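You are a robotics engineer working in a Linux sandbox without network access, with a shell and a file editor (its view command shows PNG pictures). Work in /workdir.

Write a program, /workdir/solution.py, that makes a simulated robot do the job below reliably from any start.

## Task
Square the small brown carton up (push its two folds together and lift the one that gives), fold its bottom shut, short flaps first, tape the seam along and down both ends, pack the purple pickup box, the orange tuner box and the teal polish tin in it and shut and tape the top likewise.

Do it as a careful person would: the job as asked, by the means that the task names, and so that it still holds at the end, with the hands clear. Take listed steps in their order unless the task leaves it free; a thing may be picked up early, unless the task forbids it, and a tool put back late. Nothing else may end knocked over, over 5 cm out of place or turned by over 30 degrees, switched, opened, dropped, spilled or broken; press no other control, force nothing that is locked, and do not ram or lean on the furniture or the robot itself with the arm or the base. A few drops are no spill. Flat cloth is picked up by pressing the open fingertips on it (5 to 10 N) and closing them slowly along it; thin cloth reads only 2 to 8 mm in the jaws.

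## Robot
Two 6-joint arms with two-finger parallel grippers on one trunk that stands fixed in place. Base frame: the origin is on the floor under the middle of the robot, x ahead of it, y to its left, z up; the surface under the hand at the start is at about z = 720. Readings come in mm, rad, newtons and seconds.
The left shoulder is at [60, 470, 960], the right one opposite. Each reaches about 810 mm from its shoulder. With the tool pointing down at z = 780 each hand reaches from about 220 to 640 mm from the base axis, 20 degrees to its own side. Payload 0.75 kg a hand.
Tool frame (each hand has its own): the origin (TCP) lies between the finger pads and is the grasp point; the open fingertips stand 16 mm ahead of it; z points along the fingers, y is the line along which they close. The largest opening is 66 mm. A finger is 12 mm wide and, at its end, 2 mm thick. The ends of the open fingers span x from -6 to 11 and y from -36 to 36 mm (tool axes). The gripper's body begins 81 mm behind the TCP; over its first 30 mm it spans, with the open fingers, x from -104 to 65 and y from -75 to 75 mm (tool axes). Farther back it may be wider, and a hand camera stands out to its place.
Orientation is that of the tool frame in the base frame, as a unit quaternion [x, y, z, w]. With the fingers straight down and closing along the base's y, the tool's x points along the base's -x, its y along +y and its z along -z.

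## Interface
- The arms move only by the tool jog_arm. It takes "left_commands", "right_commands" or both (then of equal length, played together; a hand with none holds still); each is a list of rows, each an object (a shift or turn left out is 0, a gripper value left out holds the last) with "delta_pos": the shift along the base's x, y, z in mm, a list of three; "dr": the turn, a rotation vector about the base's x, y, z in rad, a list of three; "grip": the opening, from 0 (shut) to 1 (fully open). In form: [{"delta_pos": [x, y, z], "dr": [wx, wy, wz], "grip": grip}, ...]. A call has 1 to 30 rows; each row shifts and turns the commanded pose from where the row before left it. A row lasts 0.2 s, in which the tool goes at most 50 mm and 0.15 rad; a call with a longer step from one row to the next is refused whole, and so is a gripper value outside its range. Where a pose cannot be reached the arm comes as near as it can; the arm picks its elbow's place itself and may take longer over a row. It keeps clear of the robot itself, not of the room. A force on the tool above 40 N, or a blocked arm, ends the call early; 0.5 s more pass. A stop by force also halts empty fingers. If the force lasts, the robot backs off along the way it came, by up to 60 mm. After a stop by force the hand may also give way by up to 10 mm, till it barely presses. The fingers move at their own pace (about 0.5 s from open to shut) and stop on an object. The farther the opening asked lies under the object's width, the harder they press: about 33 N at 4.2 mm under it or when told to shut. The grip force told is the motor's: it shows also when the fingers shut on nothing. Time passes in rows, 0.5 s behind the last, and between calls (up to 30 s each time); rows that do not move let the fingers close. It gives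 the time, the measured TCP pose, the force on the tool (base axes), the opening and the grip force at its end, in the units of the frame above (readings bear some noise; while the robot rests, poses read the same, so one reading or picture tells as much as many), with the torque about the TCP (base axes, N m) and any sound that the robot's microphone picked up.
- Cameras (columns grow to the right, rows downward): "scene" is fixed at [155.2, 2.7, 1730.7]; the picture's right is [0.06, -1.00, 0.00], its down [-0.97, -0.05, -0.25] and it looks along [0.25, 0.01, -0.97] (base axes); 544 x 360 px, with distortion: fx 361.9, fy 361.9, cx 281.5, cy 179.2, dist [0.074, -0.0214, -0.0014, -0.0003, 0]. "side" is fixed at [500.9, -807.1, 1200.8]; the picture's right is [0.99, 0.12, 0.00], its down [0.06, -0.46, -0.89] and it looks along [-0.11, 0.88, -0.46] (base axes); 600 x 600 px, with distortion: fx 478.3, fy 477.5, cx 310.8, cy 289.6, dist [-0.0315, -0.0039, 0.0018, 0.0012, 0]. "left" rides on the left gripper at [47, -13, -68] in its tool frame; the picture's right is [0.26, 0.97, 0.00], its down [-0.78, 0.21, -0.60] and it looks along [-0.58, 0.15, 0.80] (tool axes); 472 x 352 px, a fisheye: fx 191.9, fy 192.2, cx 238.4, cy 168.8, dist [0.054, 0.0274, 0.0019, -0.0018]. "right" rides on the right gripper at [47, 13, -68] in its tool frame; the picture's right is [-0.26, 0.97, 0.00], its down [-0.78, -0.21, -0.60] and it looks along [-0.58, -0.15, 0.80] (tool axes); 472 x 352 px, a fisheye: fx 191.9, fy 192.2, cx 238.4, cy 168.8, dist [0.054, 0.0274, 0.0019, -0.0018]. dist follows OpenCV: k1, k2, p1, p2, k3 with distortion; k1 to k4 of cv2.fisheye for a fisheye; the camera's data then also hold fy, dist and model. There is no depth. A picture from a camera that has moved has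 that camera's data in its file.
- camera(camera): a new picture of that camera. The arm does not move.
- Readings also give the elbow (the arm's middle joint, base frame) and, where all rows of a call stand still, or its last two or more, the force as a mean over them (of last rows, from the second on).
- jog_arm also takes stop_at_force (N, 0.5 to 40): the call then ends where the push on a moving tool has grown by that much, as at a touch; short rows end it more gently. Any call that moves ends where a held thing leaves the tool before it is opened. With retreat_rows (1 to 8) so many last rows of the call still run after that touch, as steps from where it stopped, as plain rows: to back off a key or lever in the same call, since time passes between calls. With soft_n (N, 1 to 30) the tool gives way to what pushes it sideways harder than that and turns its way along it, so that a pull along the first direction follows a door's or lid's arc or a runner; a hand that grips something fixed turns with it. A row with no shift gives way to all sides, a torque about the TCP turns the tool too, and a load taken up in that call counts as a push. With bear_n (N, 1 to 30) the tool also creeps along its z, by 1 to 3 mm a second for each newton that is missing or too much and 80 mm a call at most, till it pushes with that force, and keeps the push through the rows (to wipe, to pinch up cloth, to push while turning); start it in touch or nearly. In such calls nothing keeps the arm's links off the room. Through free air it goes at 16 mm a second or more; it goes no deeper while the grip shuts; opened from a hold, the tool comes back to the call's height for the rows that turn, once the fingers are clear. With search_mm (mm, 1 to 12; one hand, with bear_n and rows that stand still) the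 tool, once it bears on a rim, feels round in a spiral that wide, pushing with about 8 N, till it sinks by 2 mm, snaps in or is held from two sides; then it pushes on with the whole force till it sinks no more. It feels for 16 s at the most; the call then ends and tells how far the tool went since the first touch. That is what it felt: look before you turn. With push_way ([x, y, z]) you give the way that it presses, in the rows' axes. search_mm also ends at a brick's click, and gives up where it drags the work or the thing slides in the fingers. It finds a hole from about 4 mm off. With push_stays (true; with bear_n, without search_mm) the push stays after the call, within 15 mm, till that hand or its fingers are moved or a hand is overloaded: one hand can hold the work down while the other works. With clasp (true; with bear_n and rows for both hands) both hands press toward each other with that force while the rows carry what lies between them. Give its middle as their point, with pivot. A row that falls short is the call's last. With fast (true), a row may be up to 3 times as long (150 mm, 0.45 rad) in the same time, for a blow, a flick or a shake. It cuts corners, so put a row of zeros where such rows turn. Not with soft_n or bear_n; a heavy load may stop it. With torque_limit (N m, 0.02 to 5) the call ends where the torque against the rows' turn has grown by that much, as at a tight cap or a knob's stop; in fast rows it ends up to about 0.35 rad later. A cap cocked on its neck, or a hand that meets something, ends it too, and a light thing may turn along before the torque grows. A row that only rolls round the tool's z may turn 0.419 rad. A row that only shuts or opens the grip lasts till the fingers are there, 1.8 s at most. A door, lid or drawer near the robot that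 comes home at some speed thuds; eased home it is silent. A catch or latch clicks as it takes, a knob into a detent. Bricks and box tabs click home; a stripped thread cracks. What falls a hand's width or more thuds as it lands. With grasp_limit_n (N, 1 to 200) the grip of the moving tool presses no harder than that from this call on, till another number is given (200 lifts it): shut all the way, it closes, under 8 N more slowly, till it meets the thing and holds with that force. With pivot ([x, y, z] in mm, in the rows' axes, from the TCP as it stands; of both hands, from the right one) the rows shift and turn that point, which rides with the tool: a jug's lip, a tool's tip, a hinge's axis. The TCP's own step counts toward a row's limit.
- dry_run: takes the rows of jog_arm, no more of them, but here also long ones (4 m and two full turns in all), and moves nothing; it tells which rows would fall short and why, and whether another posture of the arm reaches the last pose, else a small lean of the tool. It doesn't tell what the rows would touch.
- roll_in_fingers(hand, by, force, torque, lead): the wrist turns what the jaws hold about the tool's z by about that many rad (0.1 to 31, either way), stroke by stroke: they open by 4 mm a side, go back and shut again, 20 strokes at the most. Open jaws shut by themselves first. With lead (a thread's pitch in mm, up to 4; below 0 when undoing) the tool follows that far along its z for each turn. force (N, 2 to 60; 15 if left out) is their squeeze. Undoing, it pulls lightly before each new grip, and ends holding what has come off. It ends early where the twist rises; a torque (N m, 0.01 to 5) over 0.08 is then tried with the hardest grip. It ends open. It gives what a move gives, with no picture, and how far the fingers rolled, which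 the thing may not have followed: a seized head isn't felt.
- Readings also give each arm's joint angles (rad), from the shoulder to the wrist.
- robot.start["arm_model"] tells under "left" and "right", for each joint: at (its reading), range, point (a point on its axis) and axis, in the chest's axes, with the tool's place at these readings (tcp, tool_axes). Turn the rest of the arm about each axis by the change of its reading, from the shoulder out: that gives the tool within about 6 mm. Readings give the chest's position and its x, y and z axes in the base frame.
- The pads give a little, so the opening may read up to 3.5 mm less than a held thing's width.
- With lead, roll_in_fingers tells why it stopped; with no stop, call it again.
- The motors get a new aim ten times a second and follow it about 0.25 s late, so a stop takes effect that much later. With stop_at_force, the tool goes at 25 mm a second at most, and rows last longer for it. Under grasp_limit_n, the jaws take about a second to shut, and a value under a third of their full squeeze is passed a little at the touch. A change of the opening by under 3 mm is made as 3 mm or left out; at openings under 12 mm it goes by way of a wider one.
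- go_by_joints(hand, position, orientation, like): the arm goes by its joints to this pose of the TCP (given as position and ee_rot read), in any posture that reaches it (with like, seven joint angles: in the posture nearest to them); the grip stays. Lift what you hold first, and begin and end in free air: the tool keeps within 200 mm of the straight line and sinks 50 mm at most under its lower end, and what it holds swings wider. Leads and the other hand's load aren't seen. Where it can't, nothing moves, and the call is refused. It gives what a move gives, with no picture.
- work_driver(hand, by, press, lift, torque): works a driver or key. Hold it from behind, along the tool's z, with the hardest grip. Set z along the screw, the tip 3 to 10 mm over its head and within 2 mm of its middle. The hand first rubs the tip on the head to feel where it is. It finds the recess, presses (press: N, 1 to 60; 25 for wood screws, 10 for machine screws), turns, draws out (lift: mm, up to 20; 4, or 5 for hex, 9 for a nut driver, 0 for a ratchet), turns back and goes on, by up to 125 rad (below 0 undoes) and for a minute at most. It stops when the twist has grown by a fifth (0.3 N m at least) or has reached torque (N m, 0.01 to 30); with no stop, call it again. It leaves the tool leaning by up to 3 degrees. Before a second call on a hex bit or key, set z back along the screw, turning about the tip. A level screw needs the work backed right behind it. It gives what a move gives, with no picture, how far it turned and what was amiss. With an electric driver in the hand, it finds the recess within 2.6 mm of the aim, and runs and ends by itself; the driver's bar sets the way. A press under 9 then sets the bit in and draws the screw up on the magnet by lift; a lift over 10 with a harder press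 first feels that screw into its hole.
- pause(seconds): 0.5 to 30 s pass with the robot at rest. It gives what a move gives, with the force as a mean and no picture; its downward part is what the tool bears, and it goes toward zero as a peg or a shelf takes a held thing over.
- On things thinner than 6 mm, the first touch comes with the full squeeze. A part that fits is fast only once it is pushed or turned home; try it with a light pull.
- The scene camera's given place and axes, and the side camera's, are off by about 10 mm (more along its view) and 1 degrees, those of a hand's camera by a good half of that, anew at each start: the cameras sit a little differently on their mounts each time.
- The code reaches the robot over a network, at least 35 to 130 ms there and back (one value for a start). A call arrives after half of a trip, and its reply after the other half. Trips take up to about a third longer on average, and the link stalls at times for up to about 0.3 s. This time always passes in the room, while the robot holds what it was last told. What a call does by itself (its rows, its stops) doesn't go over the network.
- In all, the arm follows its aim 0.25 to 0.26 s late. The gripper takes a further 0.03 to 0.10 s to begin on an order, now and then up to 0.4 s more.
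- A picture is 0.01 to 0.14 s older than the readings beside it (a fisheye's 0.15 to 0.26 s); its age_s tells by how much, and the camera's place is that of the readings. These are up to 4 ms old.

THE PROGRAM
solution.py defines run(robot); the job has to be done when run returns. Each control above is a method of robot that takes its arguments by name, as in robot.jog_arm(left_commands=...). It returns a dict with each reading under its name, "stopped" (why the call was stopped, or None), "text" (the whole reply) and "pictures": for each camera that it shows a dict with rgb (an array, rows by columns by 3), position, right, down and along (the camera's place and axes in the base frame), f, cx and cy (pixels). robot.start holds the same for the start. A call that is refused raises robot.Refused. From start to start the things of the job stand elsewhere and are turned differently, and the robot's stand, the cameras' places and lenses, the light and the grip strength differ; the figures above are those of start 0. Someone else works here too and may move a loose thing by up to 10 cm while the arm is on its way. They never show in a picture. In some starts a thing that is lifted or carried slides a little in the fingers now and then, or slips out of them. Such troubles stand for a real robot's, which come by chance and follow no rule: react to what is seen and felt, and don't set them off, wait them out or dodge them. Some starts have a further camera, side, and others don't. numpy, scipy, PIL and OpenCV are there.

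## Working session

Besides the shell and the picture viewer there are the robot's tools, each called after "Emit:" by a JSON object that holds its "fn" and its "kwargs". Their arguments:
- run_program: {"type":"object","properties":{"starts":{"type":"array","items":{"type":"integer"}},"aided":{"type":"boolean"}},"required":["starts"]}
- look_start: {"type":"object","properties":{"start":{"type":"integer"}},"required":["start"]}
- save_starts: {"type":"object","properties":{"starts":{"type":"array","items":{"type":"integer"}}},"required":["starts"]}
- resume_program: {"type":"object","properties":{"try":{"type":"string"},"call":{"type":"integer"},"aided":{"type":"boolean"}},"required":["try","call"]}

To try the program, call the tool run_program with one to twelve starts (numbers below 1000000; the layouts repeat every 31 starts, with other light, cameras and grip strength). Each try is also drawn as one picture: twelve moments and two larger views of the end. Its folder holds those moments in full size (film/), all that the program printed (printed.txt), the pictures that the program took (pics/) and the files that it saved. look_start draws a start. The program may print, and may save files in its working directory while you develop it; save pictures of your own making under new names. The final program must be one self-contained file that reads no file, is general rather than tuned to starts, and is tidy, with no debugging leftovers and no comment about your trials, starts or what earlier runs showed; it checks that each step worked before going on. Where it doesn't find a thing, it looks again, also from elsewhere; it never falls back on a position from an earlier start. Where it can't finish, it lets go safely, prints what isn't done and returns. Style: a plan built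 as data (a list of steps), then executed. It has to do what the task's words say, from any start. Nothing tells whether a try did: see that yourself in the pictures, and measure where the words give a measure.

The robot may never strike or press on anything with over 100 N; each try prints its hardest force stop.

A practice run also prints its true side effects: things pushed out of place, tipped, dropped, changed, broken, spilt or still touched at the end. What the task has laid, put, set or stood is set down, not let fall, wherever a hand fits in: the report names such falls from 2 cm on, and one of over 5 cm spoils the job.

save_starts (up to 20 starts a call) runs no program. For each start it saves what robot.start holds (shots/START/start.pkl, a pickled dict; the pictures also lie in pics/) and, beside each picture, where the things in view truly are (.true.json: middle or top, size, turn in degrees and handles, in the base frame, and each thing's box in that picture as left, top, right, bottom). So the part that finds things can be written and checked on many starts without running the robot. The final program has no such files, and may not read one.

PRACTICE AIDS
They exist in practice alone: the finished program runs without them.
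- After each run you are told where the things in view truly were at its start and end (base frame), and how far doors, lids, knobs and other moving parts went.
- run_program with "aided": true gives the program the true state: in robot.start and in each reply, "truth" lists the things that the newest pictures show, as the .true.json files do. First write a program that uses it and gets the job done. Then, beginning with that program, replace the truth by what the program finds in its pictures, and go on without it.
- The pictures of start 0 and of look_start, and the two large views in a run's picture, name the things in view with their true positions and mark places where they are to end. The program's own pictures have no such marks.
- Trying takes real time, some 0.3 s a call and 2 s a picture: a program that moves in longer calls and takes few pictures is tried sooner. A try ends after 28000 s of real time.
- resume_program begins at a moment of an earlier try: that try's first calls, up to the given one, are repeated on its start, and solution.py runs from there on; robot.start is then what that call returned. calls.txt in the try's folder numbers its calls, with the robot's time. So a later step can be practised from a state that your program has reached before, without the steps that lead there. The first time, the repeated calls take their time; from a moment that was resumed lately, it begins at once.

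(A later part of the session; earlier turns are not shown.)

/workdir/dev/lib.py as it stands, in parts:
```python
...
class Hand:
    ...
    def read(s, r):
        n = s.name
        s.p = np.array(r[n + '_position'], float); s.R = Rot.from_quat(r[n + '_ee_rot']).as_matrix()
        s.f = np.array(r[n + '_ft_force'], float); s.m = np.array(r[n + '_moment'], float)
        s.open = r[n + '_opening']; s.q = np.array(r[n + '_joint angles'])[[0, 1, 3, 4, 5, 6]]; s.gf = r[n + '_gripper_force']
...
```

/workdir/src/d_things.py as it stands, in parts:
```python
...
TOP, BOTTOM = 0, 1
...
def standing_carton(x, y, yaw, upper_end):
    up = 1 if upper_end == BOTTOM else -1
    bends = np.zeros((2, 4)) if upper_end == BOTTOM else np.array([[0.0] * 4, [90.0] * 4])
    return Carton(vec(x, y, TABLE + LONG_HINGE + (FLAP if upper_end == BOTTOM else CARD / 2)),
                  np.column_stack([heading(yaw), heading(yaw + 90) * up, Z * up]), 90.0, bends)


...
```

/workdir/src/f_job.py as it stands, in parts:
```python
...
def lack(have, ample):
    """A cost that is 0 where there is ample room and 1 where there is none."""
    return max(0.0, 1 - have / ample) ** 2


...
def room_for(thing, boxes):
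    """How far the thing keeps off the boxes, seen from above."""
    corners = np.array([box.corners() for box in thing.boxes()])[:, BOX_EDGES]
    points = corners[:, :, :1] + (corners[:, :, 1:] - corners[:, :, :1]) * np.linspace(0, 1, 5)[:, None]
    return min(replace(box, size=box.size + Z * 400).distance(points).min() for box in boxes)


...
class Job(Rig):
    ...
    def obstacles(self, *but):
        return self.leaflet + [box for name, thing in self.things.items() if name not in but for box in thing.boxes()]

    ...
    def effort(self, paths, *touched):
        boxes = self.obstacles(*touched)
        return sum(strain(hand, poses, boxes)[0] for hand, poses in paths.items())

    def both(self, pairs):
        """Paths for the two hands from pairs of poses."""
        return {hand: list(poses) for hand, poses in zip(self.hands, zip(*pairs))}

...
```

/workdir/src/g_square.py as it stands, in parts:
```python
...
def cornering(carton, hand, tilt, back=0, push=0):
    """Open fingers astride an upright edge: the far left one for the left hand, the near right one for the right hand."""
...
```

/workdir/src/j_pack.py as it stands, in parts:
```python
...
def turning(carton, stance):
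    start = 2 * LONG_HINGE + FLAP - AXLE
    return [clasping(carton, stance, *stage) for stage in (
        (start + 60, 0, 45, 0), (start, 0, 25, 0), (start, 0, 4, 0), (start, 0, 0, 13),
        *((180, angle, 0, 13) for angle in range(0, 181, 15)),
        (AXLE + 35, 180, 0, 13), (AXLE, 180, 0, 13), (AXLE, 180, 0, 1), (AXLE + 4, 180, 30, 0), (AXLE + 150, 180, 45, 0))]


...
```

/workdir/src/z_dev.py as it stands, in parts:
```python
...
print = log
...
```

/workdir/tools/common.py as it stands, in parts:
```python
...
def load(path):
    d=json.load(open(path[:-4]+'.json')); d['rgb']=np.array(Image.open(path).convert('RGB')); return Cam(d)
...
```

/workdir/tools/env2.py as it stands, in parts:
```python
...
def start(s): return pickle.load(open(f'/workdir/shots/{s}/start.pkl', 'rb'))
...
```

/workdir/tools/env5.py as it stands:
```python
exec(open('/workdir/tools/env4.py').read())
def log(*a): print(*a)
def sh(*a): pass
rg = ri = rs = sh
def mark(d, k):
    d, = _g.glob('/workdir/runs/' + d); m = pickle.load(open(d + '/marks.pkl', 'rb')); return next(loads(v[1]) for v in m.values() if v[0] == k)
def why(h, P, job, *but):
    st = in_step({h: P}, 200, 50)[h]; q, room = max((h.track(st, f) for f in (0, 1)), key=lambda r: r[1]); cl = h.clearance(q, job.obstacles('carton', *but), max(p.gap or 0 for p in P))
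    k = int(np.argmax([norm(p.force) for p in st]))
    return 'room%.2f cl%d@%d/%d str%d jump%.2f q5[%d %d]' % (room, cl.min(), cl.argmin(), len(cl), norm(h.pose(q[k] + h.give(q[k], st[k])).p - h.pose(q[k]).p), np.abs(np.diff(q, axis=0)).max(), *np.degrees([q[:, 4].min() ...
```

```bash
cd /workdir; ls runs | tail -14; ls runs/082_start49 | head -20; grep -n -B6 -A6 "out of reach" runs/082_start45/log.txt | cut -c1-200 | head -60; echo; grep -n -A14 "== 7" runs/082_start35/log.txt | cut -c1-200; echo; tail -22 runs/082_start49/log.txt | cut -c1-220
```

```text
080_start44
081_start37
082_start35
082_start37
082_start39
082_start40
082_start41
082_start42
082_start44
082_start45
082_start46
082_start47
082_start49
082_start52
calls.txt
film
film.png
log.txt
marks.pkl
pics
printed.txt
s0003_scene.pkl
s0004_side.pkl
s0007_left.pkl
s0010_left.pkl
s0013_left.pkl
s0016_left.pkl
s0020_left.pkl
s0024_left.pkl
s0028_right.pkl
s0031_right.pkl
s0034_right.pkl
s0037_right.pkl
s0041_right.pkl
116-352 (120 -62 41 -7 0 25) R[121 11 -59] L42 t3 y3 in [10 1 -3] [10 -3 -12] e[-3 1 -1] f[12 3 -4] o26 C[388 -145] d-51 
117-353  ! heard: snap
118-353 (120 -61 34 -7 0 25) R[123 11 -56] L35 t3 y2 in [9 1 -3] [10 -3 -13] e[-1 1 0] f[12 5 -4] o26 C[388 -145] d-51 
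119-354 (123 -60 26 -6 0 23) R[129 10 -53] L27 t3 y1 in [9 -1 -3] [10 -3 -13] e[-2 2 4] f[11 3 -2] o26 C[387 -145] d-51 
120-355 (160 -50 25 0 0 9) R[169 23 -52] L22 t-4 y-6 in [12 -1 -1] [-3 10 -4] e[0 -3 -1] f[-4 -3 -6] o22 C[387 -145] d-51 
121-356 (160 60 20) R[169 19 53] L18 t-5 y-4 in [13 -1 -1] [-2 10 -4] e[1 -1 -7] f[1 1 -5] o22 C[387 -145] d-51 
122:359  ! left hand out of reach, approached as far as the arm can: row 1 (row 1: joint 2 at its end (1 is at the shoulder); short by 10.0 mm and 0.017 rad)
123:359 tape the bottom: a pose was out of reach
124-359 TROUBLE [('tape', 2094), ('tape_second_half', 2058), ('park', 1261), ('swing', 430)] 
125-364  l e[0 0 -2] f[-2 1 1] r e[1 5 -5] f[0 1 -6] o22 C[387 -145 841] d-51 th87
126-372 over home R[-430 -68 -157] L13 t25 y-23 in [13 4 2] [1 0 -1] e[0 0 -1] f[3 -4 1] o22 C[387 -145] d-51 
127-377 down R[-409 -99 -144] L90 t57 y0 in [10 4 -1] [0 -41 0] e[-3 -1 0] f[0 0 -4] o22 C[387 -145] d-51 
128-383  look carton m0.48 n194 err [0 -2 -1] th1 [0 0 90 90] C[388 -145 841] d-51 th87 B[90 90 0 0]
129-384  stripe scene [35 33 35 33 36 40 45 48 52 55 59 61]

131:394 == 7 turn the carton over t765
132-394  turning at [403 -143 -70] 3.49
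133-398  look carton m0.57 n169 err [0 -3 -1] th1 [0 0 0 0] C[381 -144 841] d-48 th87
134-402 near l e[0 -2 0] f[-2 3 2] o40 r e[1 1 0] f[-2 0 1] o40 C[381 -144 841] d-48 th87
135-403 shoved l e[-4 -6 1] f[-4 6 2] o40 r e[3 0 2] f[3 -3 0] o40 C[401 -140 843] d-67 th87
136-409  look carton m0.54 n178 err [-1 -2 -1] th1 [90 0 90 90] C[397 -140 841] d-68 th87 B[0 90 0 0]
137-410 turn the carton over: the right hand has no room for its next move
138-410 TROUBLE [('turn_over', 2145), ('reach', 1267)] 
139-415  l e[-1 -3 6] f[0 0 1] o0 r e[-3 0 5] f[0 0 0] C[396 -140 841] d-68 th87
140-419  look carton m0.55 n178 err [-1 -2 -1] th1 [90 0 90 90] C[397 -140 841] d-68 th87 B[0 90 0 0]
141-419  turning at [403 -143 -70] 3.49
142-420 turn the carton over: the right hand has no room for its next move
143-420 TROUBLE [('turn_over', 2145), ('reach', 1267)] 
144-425  l e[0 -2 4] f[-1 2 0] o0 r e[-4 0 6] f[0 0 0] C[396 -140 841] d-68 th87
145-429  look carton m0.55 n178 err [-1 -2 -1] th1 [90 0 90 90] C[397 -140 841] d-68 th87 B[0 90 0 0]

964  stripe right [83 85 84 83 83 83 83 82 83 84 83 83]
973  look gun m0.62 n209 err [-3 2 0]
977  look gun m0.65 n103 err [0 -3 1]
983 grasped 1 1/30 R[-412 -66 -76] L90 t57 y0 in [0 3 -1] [0 -41 -1] e[0 1 1] f[-2 2 0] o22 C[389 -142] d-52 
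986 raised R[-410 -66 -89] L10 t20 y-25 in [4 2 1] [1 1 -1] e[0 0 0] f[-3 5 -4] o22 C[389 -142] d-52 
989  ! stopped in row 14 (right hand): the held thing left the tool; the commanded pose is now the measured one heard: thud
989 tape the top: stopped in row 14 (right hand): the held thing left the tool; the commanded pose is now the measured one
989 TROUBLE [('tape', 2092), ('take_gun', 1915), ('move', 359), ('send', 354)] [(620, 'purple pickup box'), (680, 'orange tuner box'), (753, 'purple pickup box'), (753, 'orange tuner box'), (753, 'teal polish tin'), (847
994  l e[0 0 1] f[0 -1 0] r e[0 0 0] f[-1 0 0] o0 C[389 -142 772] d-52 th87 B[90 0 0 0]
999  look carton m0.53 n144 err [0 0 0] th1 [0 0 0 0] C[389 -142 772] d-52 th87 B[90 0 0 0]
1000  stripe scene [48 53 56 61 65 66 69 72 72 72 75 78]
1004  stripe left [2 3 2 0 1 3 4 4 2 2 11 71]
1007  stripe right [83 84 85 85 84 85 84 84 84 85 85 86]
1014  look carton m0.59 n93 err [-1 0 0] th0 [0 0 0 0] C[389 -142 772] d-52 th87 B[90 0 0 0]
1017 near l e[1 0 0] f[-2 2 1] o39 r e[1 -3 -1] f[-2 -2 2] o40 C[389 -142 772] d-52 th87 B[90 0 0 0]
1018 shoved l e[-2 -2 0] f[1 -1 -2] o39 r e[1 -3 -1] f[-3 -5 3] o41 C[386 -103 772] d-48 th87 B[90 0 0 0]
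1024  look carton m0.55 n144 err [1 -1 0] th1 [0 0 0 0] C[386 -103 772] d-49 th87 B[90 0 0 0]
1041 tape the top: the gun is not to be seen
1041 TROUBLE [('tape', 2091), ('find_again', 1335), ('find', 1330)] [(620, 'purple pickup box'), (680, 'orange tuner box'), (753, 'purple pickup box'), (753, 'orange tuner box'), (753, 'teal polish tin'), (847, 'orange t
1046  l e[-1 0 -7] f[2 0 1] r e[0 -3 0] f[2 3 0] C[386 -103 772] d-49 th87 B[90 0 0 0]
1048 FAILED Trouble('gave up') [] [(620, 'purple pickup box'), (680, 'orange tuner box'), (753, 'purple pickup box'), (753, 'orange tuner box'), (753, 'teal polish tin'), (847, 'orange tuner box')]
1053  l e[2 1 -10] f[-1 -1 1] r e[0 1 7] f[3 0 2] C[386 -103 772] d-49 th87 B[90 0 0 0]
```

```bash
cd /workdir; cat src/c_vision.py; cat tools/env4.py | head -40
```

```text
# ---------------------------------------------------------------------------------------------------------------------
# Vision: cameras, and the fit of outline models to the edges in their pictures
# ---------------------------------------------------------------------------------------------------------------------
@dataclass
class Camera:
    place: np.ndarray
    axes: np.ndarray
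    focal: np.ndarray
    centre: np.ndarray
    dist: np.ndarray
    fisheye: bool

    @classmethod
    def of(cls, picture):
        u, _, vt = np.linalg.svd(np.column_stack([picture['right'], picture['down'], picture['along']]))
        return cls(vec(*picture['position']), u @ vt, vec(picture['f'], picture.get('fy', picture['f'])),
                   vec(picture['cx'], picture['cy']), vec(*picture.get('dist', [0] * 5)),
                   picture.get('model') == 'fisheye')

    def moved(self, by, about=None):
        """The camera shifted by the first three values and turned by the last three, about itself or a point."""
        about, turned = self.place if about is None else about, rotation(by[3:6])
        return replace(self, place=about + by[:3] + turned @ (self.place - about), axes=turned @ self.axes)

    def pixel(self, points):
        q, k = (points - self.place) @ self.axes, self.dist
        if self.fisheye:
            r = norm(q[..., :2]) + 1e-9
            t = np.arctan2(r, q[..., 2])
            d = q[..., :2] * (t * np.polyval([*k[3::-1], 1], np.minimum(t * t, 3)) / r)[..., None]
        else:
            d = q[..., :2] / np.maximum(q[..., 2:], 1e-3)
            x, y = d[..., 0], d[..., 1]
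            r2 = np.minimum(x * x + y * y, 2)
            skew = np.stack([2 * k[2] * x * y + k[3] * (r2 + 2 * x * x), k[2] * (r2 + 2 * y * y) + 2 * k[3] * x * y], -1)
            d = d * np.polyval([k[4], k[1], k[0], 1], r2)[..., None] + skew
        return d * self.focal + self.centre

    def ray(self, pixels):
        want = (np.asarray(pixels, float) - self.centre) / self.focal
        d = want.copy()
        for _ in range(25):
            r = norm(d)[..., None] + 1e-9
            q = np.concatenate([d * np.sin(r) / r, np.cos(r)] if self.fisheye else [d, np.ones_like(r)], -1)
            way = unit(q) @ self.axes.T
            d = d + 0.6 * (want - (self.pixel(self.place + way * 100) - self.centre) / self.focal)
        return way

    def on_level(self, pixels, z):
        way = self.ray(pixels)
        return self.place + way * ((z - self.place[2]) / way[..., 2])[..., None]


def sample(image, pixels):
    """The image's values at pixel positions of any shape; zero outside it."""
    flat = np.clip(pixels, -1e4, 1e4).astype(np.float32).reshape(-1, 2)
    padded = np.resize(flat, (-(-len(flat) // 1024), 1024, 2))
    values = cv2.remap(image, padded, None, cv2.INTER_LINEAR).reshape(-1, *image.shape[2:])
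    return values[:len(flat)].reshape(pixels.shape[:-1] + image.shape[2:])


def above(value, level, softness):
    return np.clip((value - level) / softness + 0.5, 0, 1)


class View:
    """A picture with its camera, and which of its pixels are not taken up by the robot."""

    def __init__(self, picture):
        self.given = self.camera = Camera.of(picture)
        self.rgb, self.hand, self.told = picture['rgb'], None, None
        red, green, blue = np.log(cv2.GaussianBlur(self.rgb.astype(np.float32), (0, 0), 0.7) + 6).transpose(2, 0, 1)
        self.tone, self.redness, self.yellowness = (red + green + blue) / 3, red - green, green - blue
        self.marks = np.dstack([self.tone, 2.0 * self.yellowness - 2.4 * self.redness, 0.5 * (red - blue)])
        self.usable = np.zeros(self.tone.shape, np.float32)
        self.usable[3:-3, 3:-3] = 1
        if self.camera.fisheye:
            rows, columns = np.indices(self.tone.shape)
            self.usable *= np.hypot(columns - self.camera.centre[0], rows - self.camera.centre[1]) < 226

    def leave_out(self, points, margin=3):
        """Ignore the pixels covered by the convex body with these corners."""
        pairs = (points[:, None] + points[None]).reshape(-1, 3) / 2
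        ahead = pairs[unit(pairs - self.camera.place) @ self.camera.axes[:, 2] > 0.15]
        if len(ahead):
            hull = cv2.convexHull(np.round(self.camera.pixel(ahead)).astype(np.int32))
            cv2.fillPoly(self.usable, [hull], 0)
            cv2.polylines(self.usable, [hull], True, 0, 2 * margin + 1)

    @cached_property
    def colours(self):
        """How much each pixel is of each named colour, from 0 to 1, judged against the table's own colour."""
        x, y = np.meshgrid(np.arange(220, 590, 8.0), np.arange(-600, 380, 8.0))
        pixels = self.camera.pixel(np.dstack([x, y, np.full_like(x, TABLE)]))
        planes = np.dstack([self.tone, self.redness, self.yellowness])
        seen = sample(planes, pixels)[sample(self.usable, pixels) > 0.99]
        tone, redness, yellowness = np.median(seen if len(seen) > 50 else planes[self.usable > 0], axis=0)
        r, y = (self.redness - redness) / (redness + yellowness), (self.yellowness - yellowness) / (redness + yellowness)
        hue = np.degrees(np.arctan2(self.yellowness, self.redness) - np.arctan2(yellowness, redness))
        maps = {'card': above(hue, 3.8, 4) * above(r + y, -0.45, 0.2) * above(-hue, -25, 5),
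                'purple': above(-y, 0.65, 0.3) * above(r, -0.45, 0.2),
                'orange': above(r + y, 0.55, 0.4) * above(y, 0.2, 0.2),
                'red': above(r, 0.55, 0.3) * above(-y, -0.3, 0.3),
                'white': above(-r - y, 0.35, 0.2) * above(self.tone - tone, 0.4, 0.2),
                'grey': above(-r - y, 0.25, 0.3)}
        maps['any'] = np.max(list(maps.values()), axis=0)
        weakest = np.log(self.rgb.min(2) + 6.0)
        maps['pale'] = above(weakest - cv2.GaussianBlur(weakest, (0, 0), 4), 0.08, 0.16)
        return {name: share.astype(np.float32) for name, share in maps.items()}

    def edge_strength(self, pixels, normals, offsets):
        """How much like an edge the picture is, from 0 to 1, at the offsets across each piece of outline."""
        along = normals[..., ::-1] * (1, -1)
        grid = pixels[:, None] + normals[:, None] * offsets[:, None]
        change = sum(sample(self.marks, grid + (along * a + normals * 0.8)[:, None])
                     - sample(self.marks, grid + (along * a - normals * 0.8)[:, None]) for a in (-3, -1, 1, 3)) / 4
        size = norm(change)
        crest = (size >= np.roll(size, 1, 1)) & (size >= np.roll(size, -1, 1))
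        crest[:, 0] = crest[:, -1] = False
        return crest * size ** 2 / (size ** 2 + 0.07 ** 2) * (sample(self.usable, grid) > 0.99)


@dataclass
class Outline:
    """Straight edges that may show in a picture, and the parallelograms that may hide them."""
    edges: np.ndarray
    faces: np.ndarray

    def __add__(self, other):
        return Outline(np.concatenate([self.edges, other.edges]), np.concatenate([self.faces, other.faces]))

    @classmethod
    def of_box(cls, box):
        corners = box.corners()
        return cls(corners[BOX_EDGES], corners[BOX_FACES])

    @classmethod
    def of_rounded(cls, box, eye):
        """A box with rounded edges, which shows only its silhouette; the other edges shrink to nothing."""
        outline, local = cls.of_box(box), (eye - box.middle) @ box.axes
        for k, (i, j) in enumerate(BOX_EDGES):
            facing = (local * CORNERS[i] > box.size / 2)[CORNERS[i] == CORNERS[j]]
            if facing.sum() != 1:
                outline.edges[k, 1] = outline.edges[k, 0]
        return outline

    @classmethod
    def of_faces(cls, faces):
        faces = np.array(faces)
        return cls(np.stack([faces, np.roll(faces, -1, 1)], 2).reshape(-1, 2, 3), faces)

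    @classmethod
    def of_drum(cls, middle, axes, radius, length, eye):
        """A cylinder along the third of the axes, as seen from the eye."""
        local = (eye - middle) @ axes
        graze = np.degrees(np.arccos(min(1, radius / (norm(local[:2]) + 1e-9))))
        angles = azimuth(local) + np.r_[np.arange(0, 360, 22.5), graze, -graze]
        ring = np.column_stack([cosd(angles), sind(angles)]) @ axes[:, :2].T * radius
        low, high = middle + ring - axes[:, 2] * length / 2, middle + ring + axes[:, 2] * length / 2
        i, j = np.arange(16), np.arange(1, 17) % 16
        edges = [np.stack(pair, 1) for pair in ((low[i], low[j]), (high[i], high[j]), (low[16:], high[16:]))]
        caps = [rim[k:16:4] for rim in (low, high) for k in range(4)]
        return cls(np.concatenate(edges), np.concatenate([np.stack([low[i], low[j], high[j], high[i]], 1), caps]))

    def points(self, which, share):
        return self.edges[which, 0] + (self.edges[which, 1] - self.edges[which, 0]) * share[:, None]

    def hides(self, eye, points):
        origin, a, b = self.faces[:, 0], self.faces[:, 1] - self.faces[:, 0], self.faces[:, 3] - self.faces[:, 0]
        normal, way = np.cross(a, b), points - eye
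        reach = ((origin - eye) * normal).sum(1) / (way @ normal.T + 1e-9)
        hit = eye + way[:, None] * reach[..., None] - origin
        area = (normal ** 2).sum(1)
        u, v = (hit * np.cross(b, normal)).sum(2) / area, (hit * np.cross(normal, a)).sum(2) / area
        ahead = (reach > 0) & ((1 - reach) * norm(way)[:, None] > 4)
        return (ahead & (u > 0) & (u < 1) & (v > 0) & (v < 1)).any(1)

    def pieces(self, view, camera, step=7, everywhere=False):
        """The pieces of the edges that show: their edge, their place along it, their pixel and their normal."""
        ends = camera.pixel(self.edges)
        counts = np.clip(np.round(norm(ends[:, 1] - ends[:, 0]) / step), 1, 40).astype(int)
        which = np.repeat(np.arange(len(counts)), counts)
        share = np.concatenate([(np.arange(n) + 0.5) / n for n in counts])
        points = self.points(which, share)
        pixels = camera.pixel(points)
        along = camera.pixel(self.points(which, share + 0.01)) - pixels
        shown = ((sample(view.usable, pixels) > 0.99) | everywhere) & ~self.hides(camera.place, points)
        shown &= norm(along) * 100 / counts[which] > 1.5
        return which[shown], share[shown], pixels[shown], unit(along[shown, ::-1] * (1, -1))


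@dataclass
class Fit:
    values: np.ndarray
    match: float
    count: int
    doubt: np.ndarray
    score: float


def fit(model, guess, spread, blurs=(4, 3, 2, 1.5, 1, 0.8, 0.7), start=None):
    """Move the model's values, known to within the spread, till its outlines lie on edges.

    The model gives a list of (view, camera, outline) for any values. The blurs, in pixels, narrow round by round."""
    guess, spread = np.array(guess, float), np.array(spread, float)
    values, free = np.array(guess if start is None else start, float), np.flatnonzero(spread)
    for blur in blurs:
        nudged = [model(values + np.eye(len(values))[i] * spread[i] * 0.01) for i in free]
        offsets = np.linspace(-1, 1, 4 * int(2.5 * blur + 1) + 1) * int(2.5 * blur + 1)
        normal, pull, found = np.eye(len(free)), (guess - values)[free] / spread[free], [np.zeros(0)]
        for k, (view, camera, outline) in enumerate(model(values)):
            which, share, pixels, normals = outline.pieces(view, camera)
            if not len(which):
                continue
            likely = view.edge_strength(pixels, normals, offsets) * np.exp(-0.5 * (offsets / blur) ** 2)
            total = likely.sum(1)
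            miss = likely @ offsets / (total + 1e-9)
            slope = np.array([((m[k][1].pixel(m[k][2].points(which, share)) - pixels) * normals).sum(1) * 100
                              for m in nudged]).T
            weight = total / (total + 0.25) / (blur ** 2 + 0.5)
            normal, pull = normal + slope.T @ (slope * weight[:, None]), pull + slope.T @ (weight * miss)
            found.append(np.minimum(total, 1))
        values[free] += np.linalg.solve(normal, pull) * spread[free]
    found, doubt = np.concatenate(found), np.zeros(len(values))
    doubt[free] = np.sqrt(np.diag(np.linalg.inv(normal))) * spread[free]
    score = np.log((found + 0.15) / 0.4).sum() - 0.5 * (((values - guess)[free] / spread[free]) ** 2).sum()
    return Fit(values, found.sum() / max(len(found), 1), len(found), doubt, score)


def slab(a, b, length, width):
    """The distance from a rectangle in a thing's top, below zero inside it."""
    return lambda u, v: np.maximum(np.abs(u - a) - length / 2, np.abs(v - b) - width / 2)


def disc(a, b, radius):
    return lambda u, v: np.hypot(u - a, v - b) - radius


def locate(view, paint, z, around, radius, yaws, cell=3.0):
    """For each yaw: how well and where, at the height z, the patches of colour stand out from what is round them."""
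    reach = np.arange(-70, 71) * cell
    u, v = np.meshgrid(reach, reach)
    half = int(max(np.hypot(u, v)[shape(u, v) < 15].max() for _, shape in paint) / cell) + 1
    u, v = np.meshgrid(*[np.arange(-half, half + 1) * cell] * 2)
    x, y = np.meshgrid(*[np.arange(-int(radius / cell) - half, int(radius / cell) + half + 1) * cell] * 2)
    pixels = view.camera.pixel(at_height(around, z) + x[..., None] * X + y[..., None] * Y)
    maps = {name: (sample(view.colours[name], pixels) - 0.15) * sample(view.usable, pixels) for name, _ in paint}
    peaks = []
    for yaw in yaws:
        score = 0
        for name, shape in paint:
            d = shape(u * cosd(yaw) + v * sind(yaw), v * cosd(yaw) - u * sind(yaw))
            inside, ring = d < 0, (d > 2) & (d < 15)
            kernel = (inside / inside.sum() - ring / ring.sum()) / len(paint)
            score = score + cv2.matchTemplate(maps[name], kernel.astype(np.float32), cv2.TM_CCORR)
        row, column = np.unravel_index(score.argmax(), score.shape)
        peaks.append((score[row, column], yaw, at_height(around, z) + vec(x[0, column + half], y[row + half, 0], 0)))
    return peaks
exec(open('/workdir/tools/env2.py').read())
_z = open('/workdir/src/z_dev.py').read()
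exec(_z[_z.index('def true_carton'):_z.index('def true_things')]); exec(_z[_z.index('def gun_true'):_z.index('def true_gun')])
def job_of(d):
    m = pickle.load(open(d + '/marks.pkl', 'rb')); return loads(m[max(m)][1])
def shots(d, *ns):
    job = job_of(d); V = []
    for n in ns:
        f, = _g.glob('%s/s%04d_*.pkl' % (d, n)); v, t = shot(f, None, job.errors); V.append(v); job.left, job.right = job.hands = loads(pickle.load(open(f, 'rb'))[2])
    return job, V, t
def crop(im, px, half, scale):
    x, y = (np.asarray(px) * scale).astype(int); im = cv2.copyMakeBorder(im, half, half, half, half, cv2.BORDER_CONSTANT); x = np.clip(x, 0, im.shape[1] - 2 * half); y = np.clip(y, 0, im.shape[0] - 2 * half); return im[y:y + 2 * half, x:x + 2 * half]
```

```bash
cd /workdir; grep -H "left the tool" runs/0[5-8]*/log.txt | cut -c1-150 | awk -F: '{print $1 ":" $2 ":" $3}' | grep '!' | cut -c6-120 | tail -40; for r in 079_start34 079_start43; do grep -B3 -A4 "left the tool" runs/$r/log.txt | cut -c1-170 | head -12; done; ls runs/079_start34 | grep -v pkl; cat runs/082_start49/printed.txt | head -20; tail -5 runs/082_start49/calls.txt | cut -c1-200
```

```text
057_start8/log.txt:   ! 440 stopped in row 10 (left hand): the held thing left the tool; the commanded pose is now 
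067_start0/log.txt:196  ! stopped in row 1 (left hand): the held thing left the tool; the commanded pose is now the
068_start0/log.txt:196  ! stopped in row 1 (left hand): the held thing left the tool; the commanded pose is now the
076_start40/log.txt:216  ! stopped in row 1 (left hand): the held thing left the tool; the commanded pose is now th
078_start36/log.txt:226  ! stopped in row 2 (left hand): the held thing left the tool; the commanded pose is now th
078_start48/log.txt:299  ! stopped in row 2 (left hand): the held thing left the tool; the commanded pose is now th
079_start34/log.txt:401  ! stopped in row 15 (right hand): the held thing left the tool; the commanded pose is now 
079_start35/log.txt:212  ! stopped in row 1 (left hand): the held thing left the tool; the commanded pose is now th
079_start43/log.txt:364  ! stopped in row 8 (right hand): the held thing left the tool; the commanded pose is now t
080_start41/log.txt:467  ! stopped in row 1 (left hand): the held thing left the tool; the commanded pose is now th
080_start41/log.txt:718  ! stopped in row 3 (left hand): the held thing left the tool; the commanded pose is now th
080_start43/log.txt:574  ! stopped in row 5 (right hand): the held thing left the tool; the commanded pose is now t
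082_start35/log.txt:230  ! stopped in row 1 (left hand): the held thing left the tool; the commanded pose is now th
082_start39/log.txt:755  ! stopped in row 3 (left hand): the held thing left the tool; the commanded pose is now th
082_start44/log.txt:769  ! stopped in row 1 (left hand): the held thing left the tool; the commanded pose is now th
082_start45/log.txt:437  ! stopped in row 1 (left hand): the held thing left the tool; the commanded pose is now th
082_start45/log.txt:486  ! stopped in row 5 (right hand): the held thing left the tool; the commanded pose is now t
082_start45/log.txt:630  ! stopped in row 8 (right hand): the held thing left the tool; the commanded pose is now t
082_start46/log.txt:225  ! stopped in row 1 (left hand): the held thing left the tool; the commanded pose is now th
082_start49/log.txt:583  ! stopped in row 5 (right hand): the held thing left the tool; the commanded pose is now t
082_start49/log.txt:989  ! stopped in row 14 (right hand): the held thing left the tool; the commanded pose is now 
389  look gun m0.67 n262 err [-1 -1 1]
394  look gun m0.63 n331 err [-1 -1 1]
400 grasped 0 1 R[-381 -164 -145] L90 t57 y0 in [-1 4 -3] [0 -41 -2] e[-1 1 3] f[-1 1 0] o22 C[380 -144] d-48 [90 0]
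401  ! stopped in row 15 (right hand): the held thing left the tool; the commanded pose is now the measured one 
401 tape the bottom: stopped in row 15 (right hand): the held thing left the tool; the commanded pose is now the measured one
401 TROUBLE [('tape', 1969), ('take_gun', 1839), ('settle', 372), ('move', 358)] 
406  l e[0 -1 14] f[0 0 0] r e[0 0 0] f[1 0 0] o0 C[380 -144 841] d-48 th87 B[90 90 90 0]
411 FAILED Trouble('gave up') [] 
416  l e[0 -1 11] f[1 1 0] r e[2 -1 -2] f[0 -1 1] C[380 -144 841] d-48 th87 B[90 90 0 0]
350  look gun m0.68 n283 err [-3 1 0]
356  look gun m0.63 n374 err [-3 1 0]
363 grasped -4 -1 R[-355 -212 -145] L90 t57 y0 in [5 3 -4] [-1 -41 3] e[1 -3 4] f[-1 2 0] o22 C[383 -145] d-47 [50 48]
364  ! stopped in row 8 (right hand): the held thing left the tool; the commanded pose is now the measured one 
364 tape the bottom: stopped in row 8 (right hand): the held thing left the tool; the commanded pose is now the measured one
364 TROUBLE [('tape', 1969), ('take_gun', 1839), ('settle', 372), ('move', 358)] 
369  l e[-2 -2 10] f[0 0 0] r e[0 0 0] f[0 0 -1] o0 C[383 -145 841] d-47 th88 B[50 88 48 88]
376  look carton m0.52 n249 err [1 -1 -1] th0 [-2 9 48 87] C[383 -145 841] d-47 th88 B[50 88 0 0]
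391 tape the bottom: the gun is not to be seen
calls.txt
film
film.png
log.txt
pics
printed.txt
solution.py
1049 1925.2 s pause
1050 1925.3 s camera
1051 1925.5 s camera
1052 1925.6 s camera
1053 1925.7 s camera
```

```bash
cd /workdir; cat tools/raw.py; ls runs/079_start34/*.pkl | tail -8; ls runs/079_start43/*.pkl | tail -22 | tr '\n' ' '; python3 - <<'E'
import pickle,glob
for d,ns in (('079_start34',(398,403)),('079_start43',(356,366)),('082_start49',(977,991))):
    for f in sorted(glob.glob('/workdir/runs/%s/s*.pkl'%d)):
        n=int(f.split('/')[-1][1:5])
        if ns[0]-5<=n<=ns[1]+1 and 'scene' in f:
            p,t,_=pickle.load(open(f,'rb')); g=t['red tape gun']; print(d,n,g['n'],g['centre'],g['yaw'],g['tilt'],g['foot_top_z'])
E
```

```text
"""raw.py RUN n... : the saved pictures side by side"""
import sys, glob, pickle, numpy as np, cv2
ims = []
for n in sys.argv[2:]:
    f, = glob.glob('/workdir/runs/%s/s%04d_*.pkl' % (sys.argv[1], int(n))); p, t, _ = pickle.load(open(f, 'rb')); im = p['rgb']; ims.append(cv2.resize(im, (im.shape[1] * 400 // im.shape[0], 400)))
    for k, v in t.items():
        if 'gun' in k: print(n, k, v['centre'], v['yaw'], v['tilt'], v.get('foot_top_z'), 'seen at', v['n'])
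cv2.imwrite('/workdir/view/m.png', np.hstack(ims)[..., ::-1])
runs/079_start34/s0403_scene.pkl
runs/079_start34/s0404_side.pkl
runs/079_start34/s0405_left.pkl
runs/079_start34/s0406_right.pkl
runs/079_start34/s0413_scene.pkl
runs/079_start34/s0414_side.pkl
runs/079_start34/s0415_left.pkl
runs/079_start34/s0416_right.pkl
runs/079_start43/s0355_side.pkl runs/079_start43/s0356_right.pkl runs/079_start43/s0366_scene.pkl runs/079_start43/s0367_side.pkl runs/079_start43/s0368_left.pkl runs/079_start43/s0369_right.pkl runs/079_start43/s0375_scene.pkl runs/079_start43/s0376_side.pkl runs/079_start43/s0377_scene.pkl runs/079_start43/s0378_side.pkl runs/079_start43/s0381_left.pkl runs/079_start43/s0384_left.pkl runs/079_start43/s0388_right.pkl runs/079_start43/s0391_right.pkl runs/079_start43/s0393_scene.pkl runs/079_start43/s0394_side.pkl runs/079_start43/s0395_left.pkl runs/079_start43/s0396_right.pkl runs/079_start43/s0401_scene.pkl runs/079_start43/s0402_side.pkl runs/079_start43/s0403_left.pkl runs/079_start43/s0404_right.pkl 079_start34 403 403 [398.0, -563.0, 749.0] 22.0 0 [720.0, 778.0]
079_start43 354 354 [353.0, -460.0, 749.0] -18.0 0 [720.0, 778.0]
079_start43 366 366 [349.0, -472.0, 749.0] -23.0 0 [720.0, 778.0]
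082_start49 991 991 [579.0, -452.0, 747.0] 137.0 176 [707.0, 788.0]
```

```bash
cd /workdir; for s in 39 40 44 52 45 49; do echo "-- $s"; grep -E "^[0-9]+ (over|low|down|open) r |^[0-9]+ held r" runs/082_start$s/log.txt | grep " in " | cut -c1-125 | grep -v "^[0-9]* open" | head -12; done
```

```text
-- 39
564 held r e[0 1 2] f[-2 -4 3] o54 in [24 -1 16] C [-242 30] z [720.0, 760.0] tilt 0 dy0 C[410 -200] d-53 
567 over r e[0 0 0] f[2 2 -3] o54 in [26 1 15] C [49 3] z [905.0, 963.0] tilt 20 dy0 C[410 -200] d-53 
570 low r e[1 1 0] f[-2 -2 -2] o54 in [27 2 15] C [60 4] z [740.0, 796.0] tilt 19 dy0 C[410 -200] d-53 
573 down r e[2 3 8] f[-1 -1 -5] o54 in [26 1 14] C [59 10] z [740.0, 797.0] tilt 19 dy0 C[410 -200] d-53 
621 held r e[0 0 -1] f[-2 -4 1] o49 in [22 -1 15] C [-237 35] z [720.0, 765.0] tilt 0 dy-1 C[408 -199] d-54 
623 over r e[-1 0 1] f[1 0 -1] o49 in [25 0 16] C [-49 6] z [904.0, 965.0] tilt 21 dy0 C[408 -199] d-54 
626 low r e[1 0 1] f[-2 -1 -1] o49 in [25 1 16] C [-62 8] z [740.0, 800.0] tilt 21 dy0 C[408 -199] d-54 
629 down r e[2 2 3] f[-4 -2 -1] o49 in [25 0 16] C [-59 13] z [733.0, 793.0] tilt 20 dy0 C[408 -199] d-54 
677 held r e[2 1 1] f[-2 -3 2] o51 in [1 -2 28] C [-263 55] z [720.0, 770.0] tilt 0 dy-5 C[408 -199] d-54 
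680 over r e[-1 1 -1] f[2 2 -2] o51 in [4 0 27] C [-1 30] z [901.0, 952.0] tilt 0 dy-5 C[408 -199] d-54 
684 low r e[-3 -1 -3] f[3 3 -3] o51 in [5 1 27] C [-2 26] z [736.0, 786.0] tilt 1 dy-4 C[408 -199] d-54 
687 down r e[2 2 3] f[-3 -4 6] o51 in [4 1 27] C [-1 28] z [723.0, 774.0] tilt 1 dy-5 C[408 -199] d-54 
-- 40
554 held r e[2 -1 0] f[-3 -5 2] o54 in [29 2 12] C [-239 26] z [720.0, 760.0] tilt 0 dy0 C[409 -197] d-54 
557 over r e[0 2 -1] f[2 2 -4] o54 in [26 1 15] C [48 7] z [904.0, 961.0] tilt 20 dy0 C[410 -197] d-53 
560 low r e[1 0 -1] f[-2 -2 -1] o54 in [26 2 14] C [60 6] z [736.0, 793.0] tilt 20 dy0 C[410 -197] d-54 
567 down r e[4 4 9] f[-3 -2 -2] o54 in [27 2 14] C [56 17] z [738.0, 794.0] tilt 18 dy0 C[416 -193] d-51 
614 held r e[3 1 -1] f[-1 -1 2] o49 in [30 2 13] C [-226 33] z [720.0, 765.0] tilt 0 dy1 C[415 -191] d-51 
618 over r e[4 0 5] f[0 1 -4] o49 in [30 -1 16] C [-48 6] z [906.0, 967.0] tilt 20 dy0 C[415 -191] d-51 
621 low r e[1 1 0] f[-2 -2 -1] o49 in [30 2 15] C [-64 4] z [737.0, 798.0] tilt 20 dy1 C[415 -191] d-51 
624 down r e[3 0 2] f[-4 -2 0] o49 in [30 1 16] C [-62 10] z [731.0, 790.0] tilt 19 dy0 C[415 -191] d-51 
671 held r e[4 1 1] f[-1 -1 2] o51 in [5 2 27] C [-255 55] z [720.0, 771.0] tilt 1 dy-52 C[415 -191] d-51 
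675 over r e[0 -1 1] f[0 1 -3] o51 in [4 0 30] C [-1 31] z [901.0, 952.0] tilt 1 dy-53 C[415 -191] d-51 
679 low r e[-2 -2 -4] f[3 3 -2] o51 in [5 2 29] C [-4 27] z [733.0, 784.0] tilt 1 dy-52 C[415 -191] d-51 
682 down r e[0 0 3] f[-2 -2 9] o50 in [4 2 29] C [-2 27] z [723.0, 774.0] tilt 0 dy-52 C[415 -191] d-51 
-- 44
576 held r e[0 0 0] f[-1 -3 2] o54 in [23 0 14] C [-228 25] z [720.0, 760.0] tilt 0 dy-1 C[409 -194] d-55 
579 over r e[0 2 -1] f[0 0 -2] o54 in [25 3 11] C [46 5] z [908.0, 965.0] tilt 20 dy0 C[409 -194] d-55 
582 low r e[0 0 0] f[-2 -3 -3] o54 in [26 2 10] C [61 3] z [741.0, 798.0] tilt 20 dy0 C[409 -194] d-55 
589 down r e[5 5 11] f[-2 -2 -1] o54 in [27 2 10] C [55 18] z [744.0, 800.0] tilt 18 dy0 C[416 -192] d-53 
638 held r e[0 -1 4] f[-2 -2 1] o49 in [24 0 20] C [-237 27] z [720.0, 765.0] tilt 0 dy0 C[416 -192] d-53 
640 over r e[0 0 2] f[0 0 -2] o49 in [27 3 20] C [-52 5] z [902.0, 962.0] tilt 20 dy1 C[416 -192] d-53 
643 low r e[1 1 -1] f[-2 -1 -1] o49 in [26 2 23] C [-64 7] z [735.0, 800.0] tilt 20 dy-2 C[416 -192] d-53 
646 down r e[2 1 1] f[-3 -1 1] o49 in [27 2 21] C [-64 11] z [727.0, 790.0] tilt 21 dy-1 C[416 -192] d-53 
693 held r e[-1 0 -1] f[-1 0 0] o50 in [-2 0 27] C [-258 44] z [720.0, 771.0] tilt 0 dy11 C[416 -192] d-53 
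696 over r e[1 0 0] f[2 3 -2] o50 in [1 3 24] C [-7 31] z [907.0, 957.0] tilt 0 dy12 C[416 -192] d-53 
700 low r e[-2 -1 -2] f[2 2 -1] o50 in [1 1 24] C [-6 28] z [738.0, 788.0] tilt 0 dy12 C[416 -192] d-53 
703 down r e[4 3 3] f[-4 -3 6] o50 in [2 2 23] C [-5 34] z [723.0, 774.0] tilt 1 dy11 C[416 -192] d-53 
-- 52
485 held r e[-1 1 2] f[-2 -4 2] o54 in [24 1 16] C [-234 16] z [720.0, 760.0] tilt 0 dy2 C[405 -198] d-53 
489 over r e[-1 0 0] f[1 1 -6] o54 in [30 1 16] C [50 1] z [903.0, 961.0] tilt 21 dy1 C[405 -198] d-53 
492 low r e[-1 0 0] f[-3 -2 -1] o54 in [29 2 16] C [62 2] z [737.0, 795.0] tilt 21 dy1 C[405 -198] d-53 
495 down r e[1 2 8] f[0 0 -5] o54 in [29 1 16] C [59 7] z [737.0, 793.0] tilt 20 dy1 C[405 -198] d-53 
542 held r e[-1 0 0] f[-2 -4 2] o49 in [22 1 17] C [-243 9] z [720.0, 766.0] tilt 1 dy1 C[404 -198] d-53 
544 over r e[1 1 1] f[1 1 -1] o49 in [29 2 17] C [-50 7] z [904.0, 962.0] tilt 18 dy1 C[404 -198] d-53 
547 low r e[1 -1 0] f[-2 -2 -1] o49 in [27 2 18] C [-61 7] z [739.0, 797.0] tilt 18 dy2 C[404 -198] d-53 
550 down r e[3 1 3] f[-2 -3 2] o49 in [28 2 18] C [-58 12] z [729.0, 787.0] tilt 17 dy1 C[405 -198] d-53 
598 held r e[2 2 1] f[0 -2 0] o51 in [2 4 28] C [-244 32] z [720.0, 770.0] tilt 0 dy-56 C[405 -198] d-53 
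602 over r e[-1 -1 0] f[4 3 -1] o51 in [7 2 27] C [3 26] z [902.0, 953.0] tilt 0 dy-56 C[405 -198] d-53 
606 low r e[1 0 0] f[1 1 0] o51 in [6 3 27] C [2 30] z [738.0, 788.0] tilt 0 dy-55 C[405 -198] d-53 
609 down r e[2 2 4] f[-3 -3 5] o51 in [6 2 28] C [3 30] z [723.0, 775.0] tilt 2 dy-56 C[405 -198] d-53 
-- 45
485 held r e[2 1 -2] f[-3 -2 4] o54 in [28 1 10] C [-235 27] z [720.0, 760.0] tilt 0 dy-1 C[411 -195] d-53 
512 held r e[0 0 1] f[-3 -4 4] o54 in [27 0 13] C [-233 30] z [720.0, 760.0] tilt 0 dy0 C[411 -195] d-53 
516 over r e[0 1 1] f[2 4 -3] o54 in [25 3 12] C [46 5] z [908.0, 964.0] tilt 19 dy-1 C[411 -195] d-53 
519 low r e[0 0 0] f[-3 -1 -2] o54 in [25 3 12] C [59 4] z [740.0, 796.0] tilt 19 dy0 C[411 -195] d-53 
522 down r e[4 4 2] f[-2 -1 4] o54 in [25 2 12] C [58 15] z [731.0, 790.0] tilt 19 dy0 C[412 -195] d-53 
570 held r e[1 0 3] f[-2 -4 2] o48 in [29 2 17] C [-241 24] z [720.0, 765.0] tilt 0 dy-1 C[411 -194] d-54 
574 over r e[1 -1 0] f[2 2 -2] o48 in [29 3 20] C [-52 5] z [897.0, 961.0] tilt 20 dy-1 C[411 -194] d-54 
577 low r e[0 1 1] f[-2 -2 0] o48 in [29 2 19] C [-66 5] z [736.0, 801.0] tilt 21 dy-1 C[411 -194] d-54 
580 down r e[2 1 4] f[0 -3 -2] o48 in [29 2 18] C [-65 10] z [728.0, 793.0] tilt 21 dy-1 C[411 -194] d-54 
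629 held r e[0 0 -1] f[-1 -3 2] o50 in [4 1 25] C [-272 45] z [720.0, 770.0] tilt 0 dy-47 C[411 -193] d-54 
702 held r e[1 1 -2] f[-2 -3 3] o50 in [4 0 24] C [-268 45] z [720.0, 770.0] tilt 0 dy-46 C[411 -193] d-54 
705 over r e[0 0 -2] f[3 3 0] o50 in [2 2 23] C [57 29] z [895.0, 967.0] tilt 20 dy-45 C[411 -193] d-54 
-- 49
582 held r e[2 2 4] f[-2 -4 1] o53 in [28 0 17] C [-236 17] z [720.0, 760.0] tilt 0 dy0 C[412 -199] d-56 
609 held r e[1 0 0] f[-1 -3 2] o53 in [24 -1 13] C [-235 21] z [720.0, 760.0] tilt 0 dy0 C[412 -199] d-56 
613 over r e[0 -1 0] f[4 4 -4] o53 in [24 2 12] C [47 8] z [909.0, 966.0] tilt 20 dy0 C[412 -199] d-56 
616 low r e[0 -1 -1] f[-2 -1 -2] o53 in [23 1 11] C [60 9] z [740.0, 797.0] tilt 20 dy0 C[412 -199] d-56 
619 down r e[4 4 2] f[-2 -2 3] o53 in [24 1 11] C [54 17] z [732.0, 789.0] tilt 18 dy0 C[413 -198] d-56 
669 held r e[0 0 -2] f[-3 -4 1] o48 in [24 0 13] C [-244 18] z [720.0, 765.0] tilt 0 dy0 C[410 -197] d-56 
673 over r e[0 1 1] f[0 -1 -5] o48 in [25 2 14] C [-53 9] z [907.0, 966.0] tilt 20 dy0 C[410 -197] d-56 
676 low r e[0 -1 -1] f[-3 -1 -1] o48 in [25 2 13] C [-63 7] z [738.0, 799.0] tilt 21 dy1 C[410 -197] d-56 
679 down r e[3 2 3] f[-3 -3 1] o48 in [25 1 13] C [-60 15] z [732.0, 792.0] tilt 20 dy0 C[411 -196] d-56 
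728 held r e[2 1 1] f[-1 -2 0] o50 in [4 0 27] C [-270 42] z [720.0, 771.0] tilt 1 dy20 C[410 -196] d-56 
731 over r e[2 -1 0] f[3 2 -1] o50 in [4 3 26] C [-2 32] z [904.0, 954.0] tilt 0 dy20 C[410 -196] d-56 
734 low r e[1 0 0] f[-2 -2 0] o50 in [4 1 26] C [-2 32] z [741.0, 791.0] tilt 0 dy20 C[410 -196] d-56 
```

```bash
cd /workdir; awk '$1>=620' runs/082_start45/log.txt | cut -c1-170 | head -44
```

```text
622  look tin m0.51 n105 err [4 -1 0]
624  look tin m0.53 n65 err [1 0 0]
628 astride r e[-1 0 -1] f[-1 -3 1] o66 in [3 1 25] C [-272 45] z [720.0, 770.0] tilt 0 dy-47 C[411 -193] d-54 
629 held r e[0 0 -1] f[-1 -3 2] o50 in [4 1 25] C [-272 45] z [720.0, 770.0] tilt 0 dy-47 C[411 -193] d-54 
630  ! stopped in row 8 (right hand): the held thing left the tool; the commanded pose is now the measured one 
630 pack the tin: stopped in row 8 (right hand): the held thing left the tool; the commanded pose is now the measured one
630 TROUBLE [('pack', 2311), ('move', 359), ('send', 354)] [(523, 'purple pickup box'), (581, 'orange tuner box')]
635  l e[3 -7 4] f[0 -1 1] r e[0 0 0] f[-1 0 1] o0 C[411 -193 772] d-54 th87
640  look carton m0.58 n244 err [-1 -1 -1] th0 [1 -1 -1 2] C[411 -193 772] d-54 th86
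644  look tin m0.56 n73 err [2 -1 0]
644  spot [295 45 0] (160, 0, 0) 0.00 0.00
649  look tin m0.10 n85 err [41 69 0]
649 pack the tin: the tin has moved
649 TROUBLE [('pack', 2304), ('pass_on', 2280), ('pick', 2224), ('check', 1311)] [(523, 'purple pickup box'), (581, 'orange tuner box'), (645, 'teal polish tin'), (646, '
654  l e[3 -3 -2] f[-1 2 0] r e[-2 5 8] f[1 -1 0] C[411 -193 772] d-54 th87
659  look carton m0.59 n252 err [-1 -2 -1] th0 [1 -1 -1 2] C[411 -193 772] d-54 th86
663  look tin m0.52 n86 err [1 -1 0]
663  spot [295 45 0] (180, 0, 0) 0.00 0.00
669  look tin m0.61 n122 err [2 -2 0]
671  look tin m0.44 n80 err [2 -2 0]
675 astride l e[3 0 4] f[1 -1 1] o66 in [-5 -1 21] C [-237 -42] z [720.0, 770.0] tilt 0 dy13 C[411 -193] d-54 
676 held l e[2 1 1] f[-1 1 3] o50 in [-4 -1 19] C [-238 -41] z [720.0, 770.0] tilt 0 dy14 C[411 -193] d-54 
680 low l e[2 1 -1] f[0 0 1] o50 in [-3 -2 18] C [-264 46] z [732.0, 782.0] tilt 0 dy14 C[411 -193] d-54 
683 down l e[-2 1 5] f[-1 3 -2] o50 in [-3 -1 18] C [-267 45] z [721.0, 773.0] tilt 1 dy15 C[411 -193] d-54 
684 open l e[-2 1 6] f[-1 1 -1] o66 in [-5 -2 21] C [-268 44] z [720.0, 770.0] tilt 0 dy15 C[411 -193] d-54 
691  look tin m0.55 n67 err [2 0 0]
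696  look tin m0.49 n104 err [3 0 0]
698  look tin m0.51 n64 err [1 0 0]
701 astride r e[0 0 -2] f[-1 -3 1] o66 in [4 0 24] C [-268 44] z [720.0, 770.0] tilt 0 dy-46 C[411 -193] d-54 
702 held r e[1 1 -2] f[-2 -3 3] o50 in [4 0 24] C [-268 45] z [720.0, 770.0] tilt 0 dy-46 C[411 -193] d-54 
705 over r e[0 0 -2] f[3 3 0] o50 in [2 2 23] C [57 29] z [895.0, 967.0] tilt 20 dy-45 C[411 -193] d-54 
709  ! stopped in row 1 (right hand): the force on the tool passed its limit at 49 N (the readings are from after the 
709 pack the tin: stopped in row 1 (right hand): the force on the tool passed its limit at 49 N (the readings are from after the stop); the commanded pose is now the meas
709 TROUBLE [('pack', 2315), ('set_down', 2241), ('settle', 380), ('move', 359)] [(523, 'purple pickup box'), (581, 'orange tuner box'), (645, 'teal polish tin'), (646, '
714  l e[5 -6 6] f[0 0 1] r e[0 0 0] f[-2 -1 3] o51 C[411 -193 772] d-54 th87
718 low r e[0 0 -1] f[-1 -4 0] o51 in [5 1 14] C [-267 41] z [735.0, 795.0] tilt 10 dy-43 C[411 -193] d-54 
721 down r e[3 3 5] f[-1 -4 0] o51 in [5 1 14] C [-269 48] z [721.0, 781.0] tilt 10 dy-43 C[411 -193] d-54 
722 open r e[2 3 5] f[0 1 1] o66 in [10 2 18] C [-269 45] z [720.0, 770.0] tilt 0 dy-40 C[411 -193] d-54 
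724 FAILED Trouble('gave up') [] [(523, 'purple pickup box'), (581, 'orange tuner box'), (645, 'teal polish tin'), (646, 'teal polish tin')]
729  l e[11 -6 6] f[0 1 0] r e[4 6 9] f[1 -1 1] C[411 -193 772] d-54 th86
```

```bash
cd /workdir; python3 - <<'E'
import pickle,glob
f=sorted(glob.glob('shots/*/start.pkl'))[0]; s=pickle.load(open(f,'rb'))
m=s['arm_model']['left']; print(m.keys() if isinstance(m,dict) else type(m)); 
for j in (m['joints'] if isinstance(m,dict) else m): print(j.get('range'))
E
cat > /tmp/t1.py <<'E'
exec(open('/workdir/tools/env5.py').read())
job = mark('082_start35', 7)
print({k: (t.middle.round(), round(t.yaw)) for k, t in job.things.items()})
def parts(place, stance=(-15,54)):
    carton = standing_carton(*place, BOTTOM); P = job.both(turning(carton, stance))
    return [round(job.effort({h: P[h]}, 'carton'),2) for h in job.hands] + [round(lack(room_for(carton, job.obstacles('carton')), 36),2), round(job.effort({hand: [cornering(carton, hand, 52, 45)] for hand in job.hands}, 'carton'),2)], why(job.right, P[job.right], job)
import time; t=time.time()
print(parts((403,-143,-70)))
R=[]
for p in product(range(340,461,30), range(-180,-40,30), range(-90,-35,10)):
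    c,w=parts(p); R.append((sum(c),p,c,w))
for r in sorted(R)[:8]: print(r)
print(time.time()-t, len(R))
E
python3 /tmp/t1.py
```

```text
dict_keys(['at', 'range', 'point', 'axis', 'slides', 'tcp', 'tool_axes'])
{'carton': (array([ 381., -147.,  840.]), -49), 'board': (array([478., 228., 724.]), 93), 'purple box': (array([572., 235., 749.]), -84), 'orange box': (array([478., 227., 752.]), -91), 'tin': (array([383., 223., 754.]), 0), 'gun': (array([ 433., -348.,  749.]), -4)}
([np.float64(0.0), np.float64(3.37), np.float64(0.06), np.float64(0.0)], 'room0.17 cl-20@36/41 str33 jump0.15 q5[89 103]')
(np.float64(2.12), (340, -60, -80), [np.float64(0.0), np.float64(1.32), 0.0, np.float64(0.8)], 'room0.11 cl-1@36/41 str24 jump0.16 q5[75 88]')
(np.float64(2.52), (340, -180, -70), [np.float64(0.0), np.float64(2.15), np.float64(0.35), np.float64(0.02)], 'room0.19 cl-11@34/41 str24 jump0.15 q5[87 102]')
(np.float64(2.74), (340, -90, -80), [np.float64(0.0), np.float64(1.94), 0.0, np.float64(0.8)], 'room0.08 cl-6@3/41 str23 jump0.15 q5[78 90]')
(np.float64(2.87), (370, -180, -70), [np.float64(0.0), np.float64(2.43), np.float64(0.43), np.float64(0.01)], 'room0.23 cl-13@36/41 str27 jump0.14 q5[89 104]')
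(np.float64(2.9099999999999997), (370, -150, -80), [np.float64(0.0), np.float64(2.28), np.float64(0.02), np.float64(0.61)], 'room0.15 cl-12@4/41 str24 jump0.15 q5[81 95]')
(np.float64(3.04), (400, -60, -60), [np.float64(0.0), np.float64(3.04), 0.0, np.float64(0.0)], 'room0.02 cl-12@3/41 str44 jump0.15 q5[92 105]')
(np.float64(3.1299999999999994), (460, -60, -70), [np.float64(0.09), np.float64(3.01), 0.0, np.float64(0.03)], 'room0.02 cl-11@36/41 str47 jump0.15 q5[86 99]')
(np.float64(3.3200000000000003), (340, -120, -80), [np.float64(0.0), np.float64(2.47), 0.0, np.float64(0.85)], 'room0.07 cl-10@4/41 str22 jump0.15 q5[79 92]')
4.449068546295166 150Traceback (most recent call last):
  File "<stdin>", line 4, in <module>
KeyError: 'joints'
```

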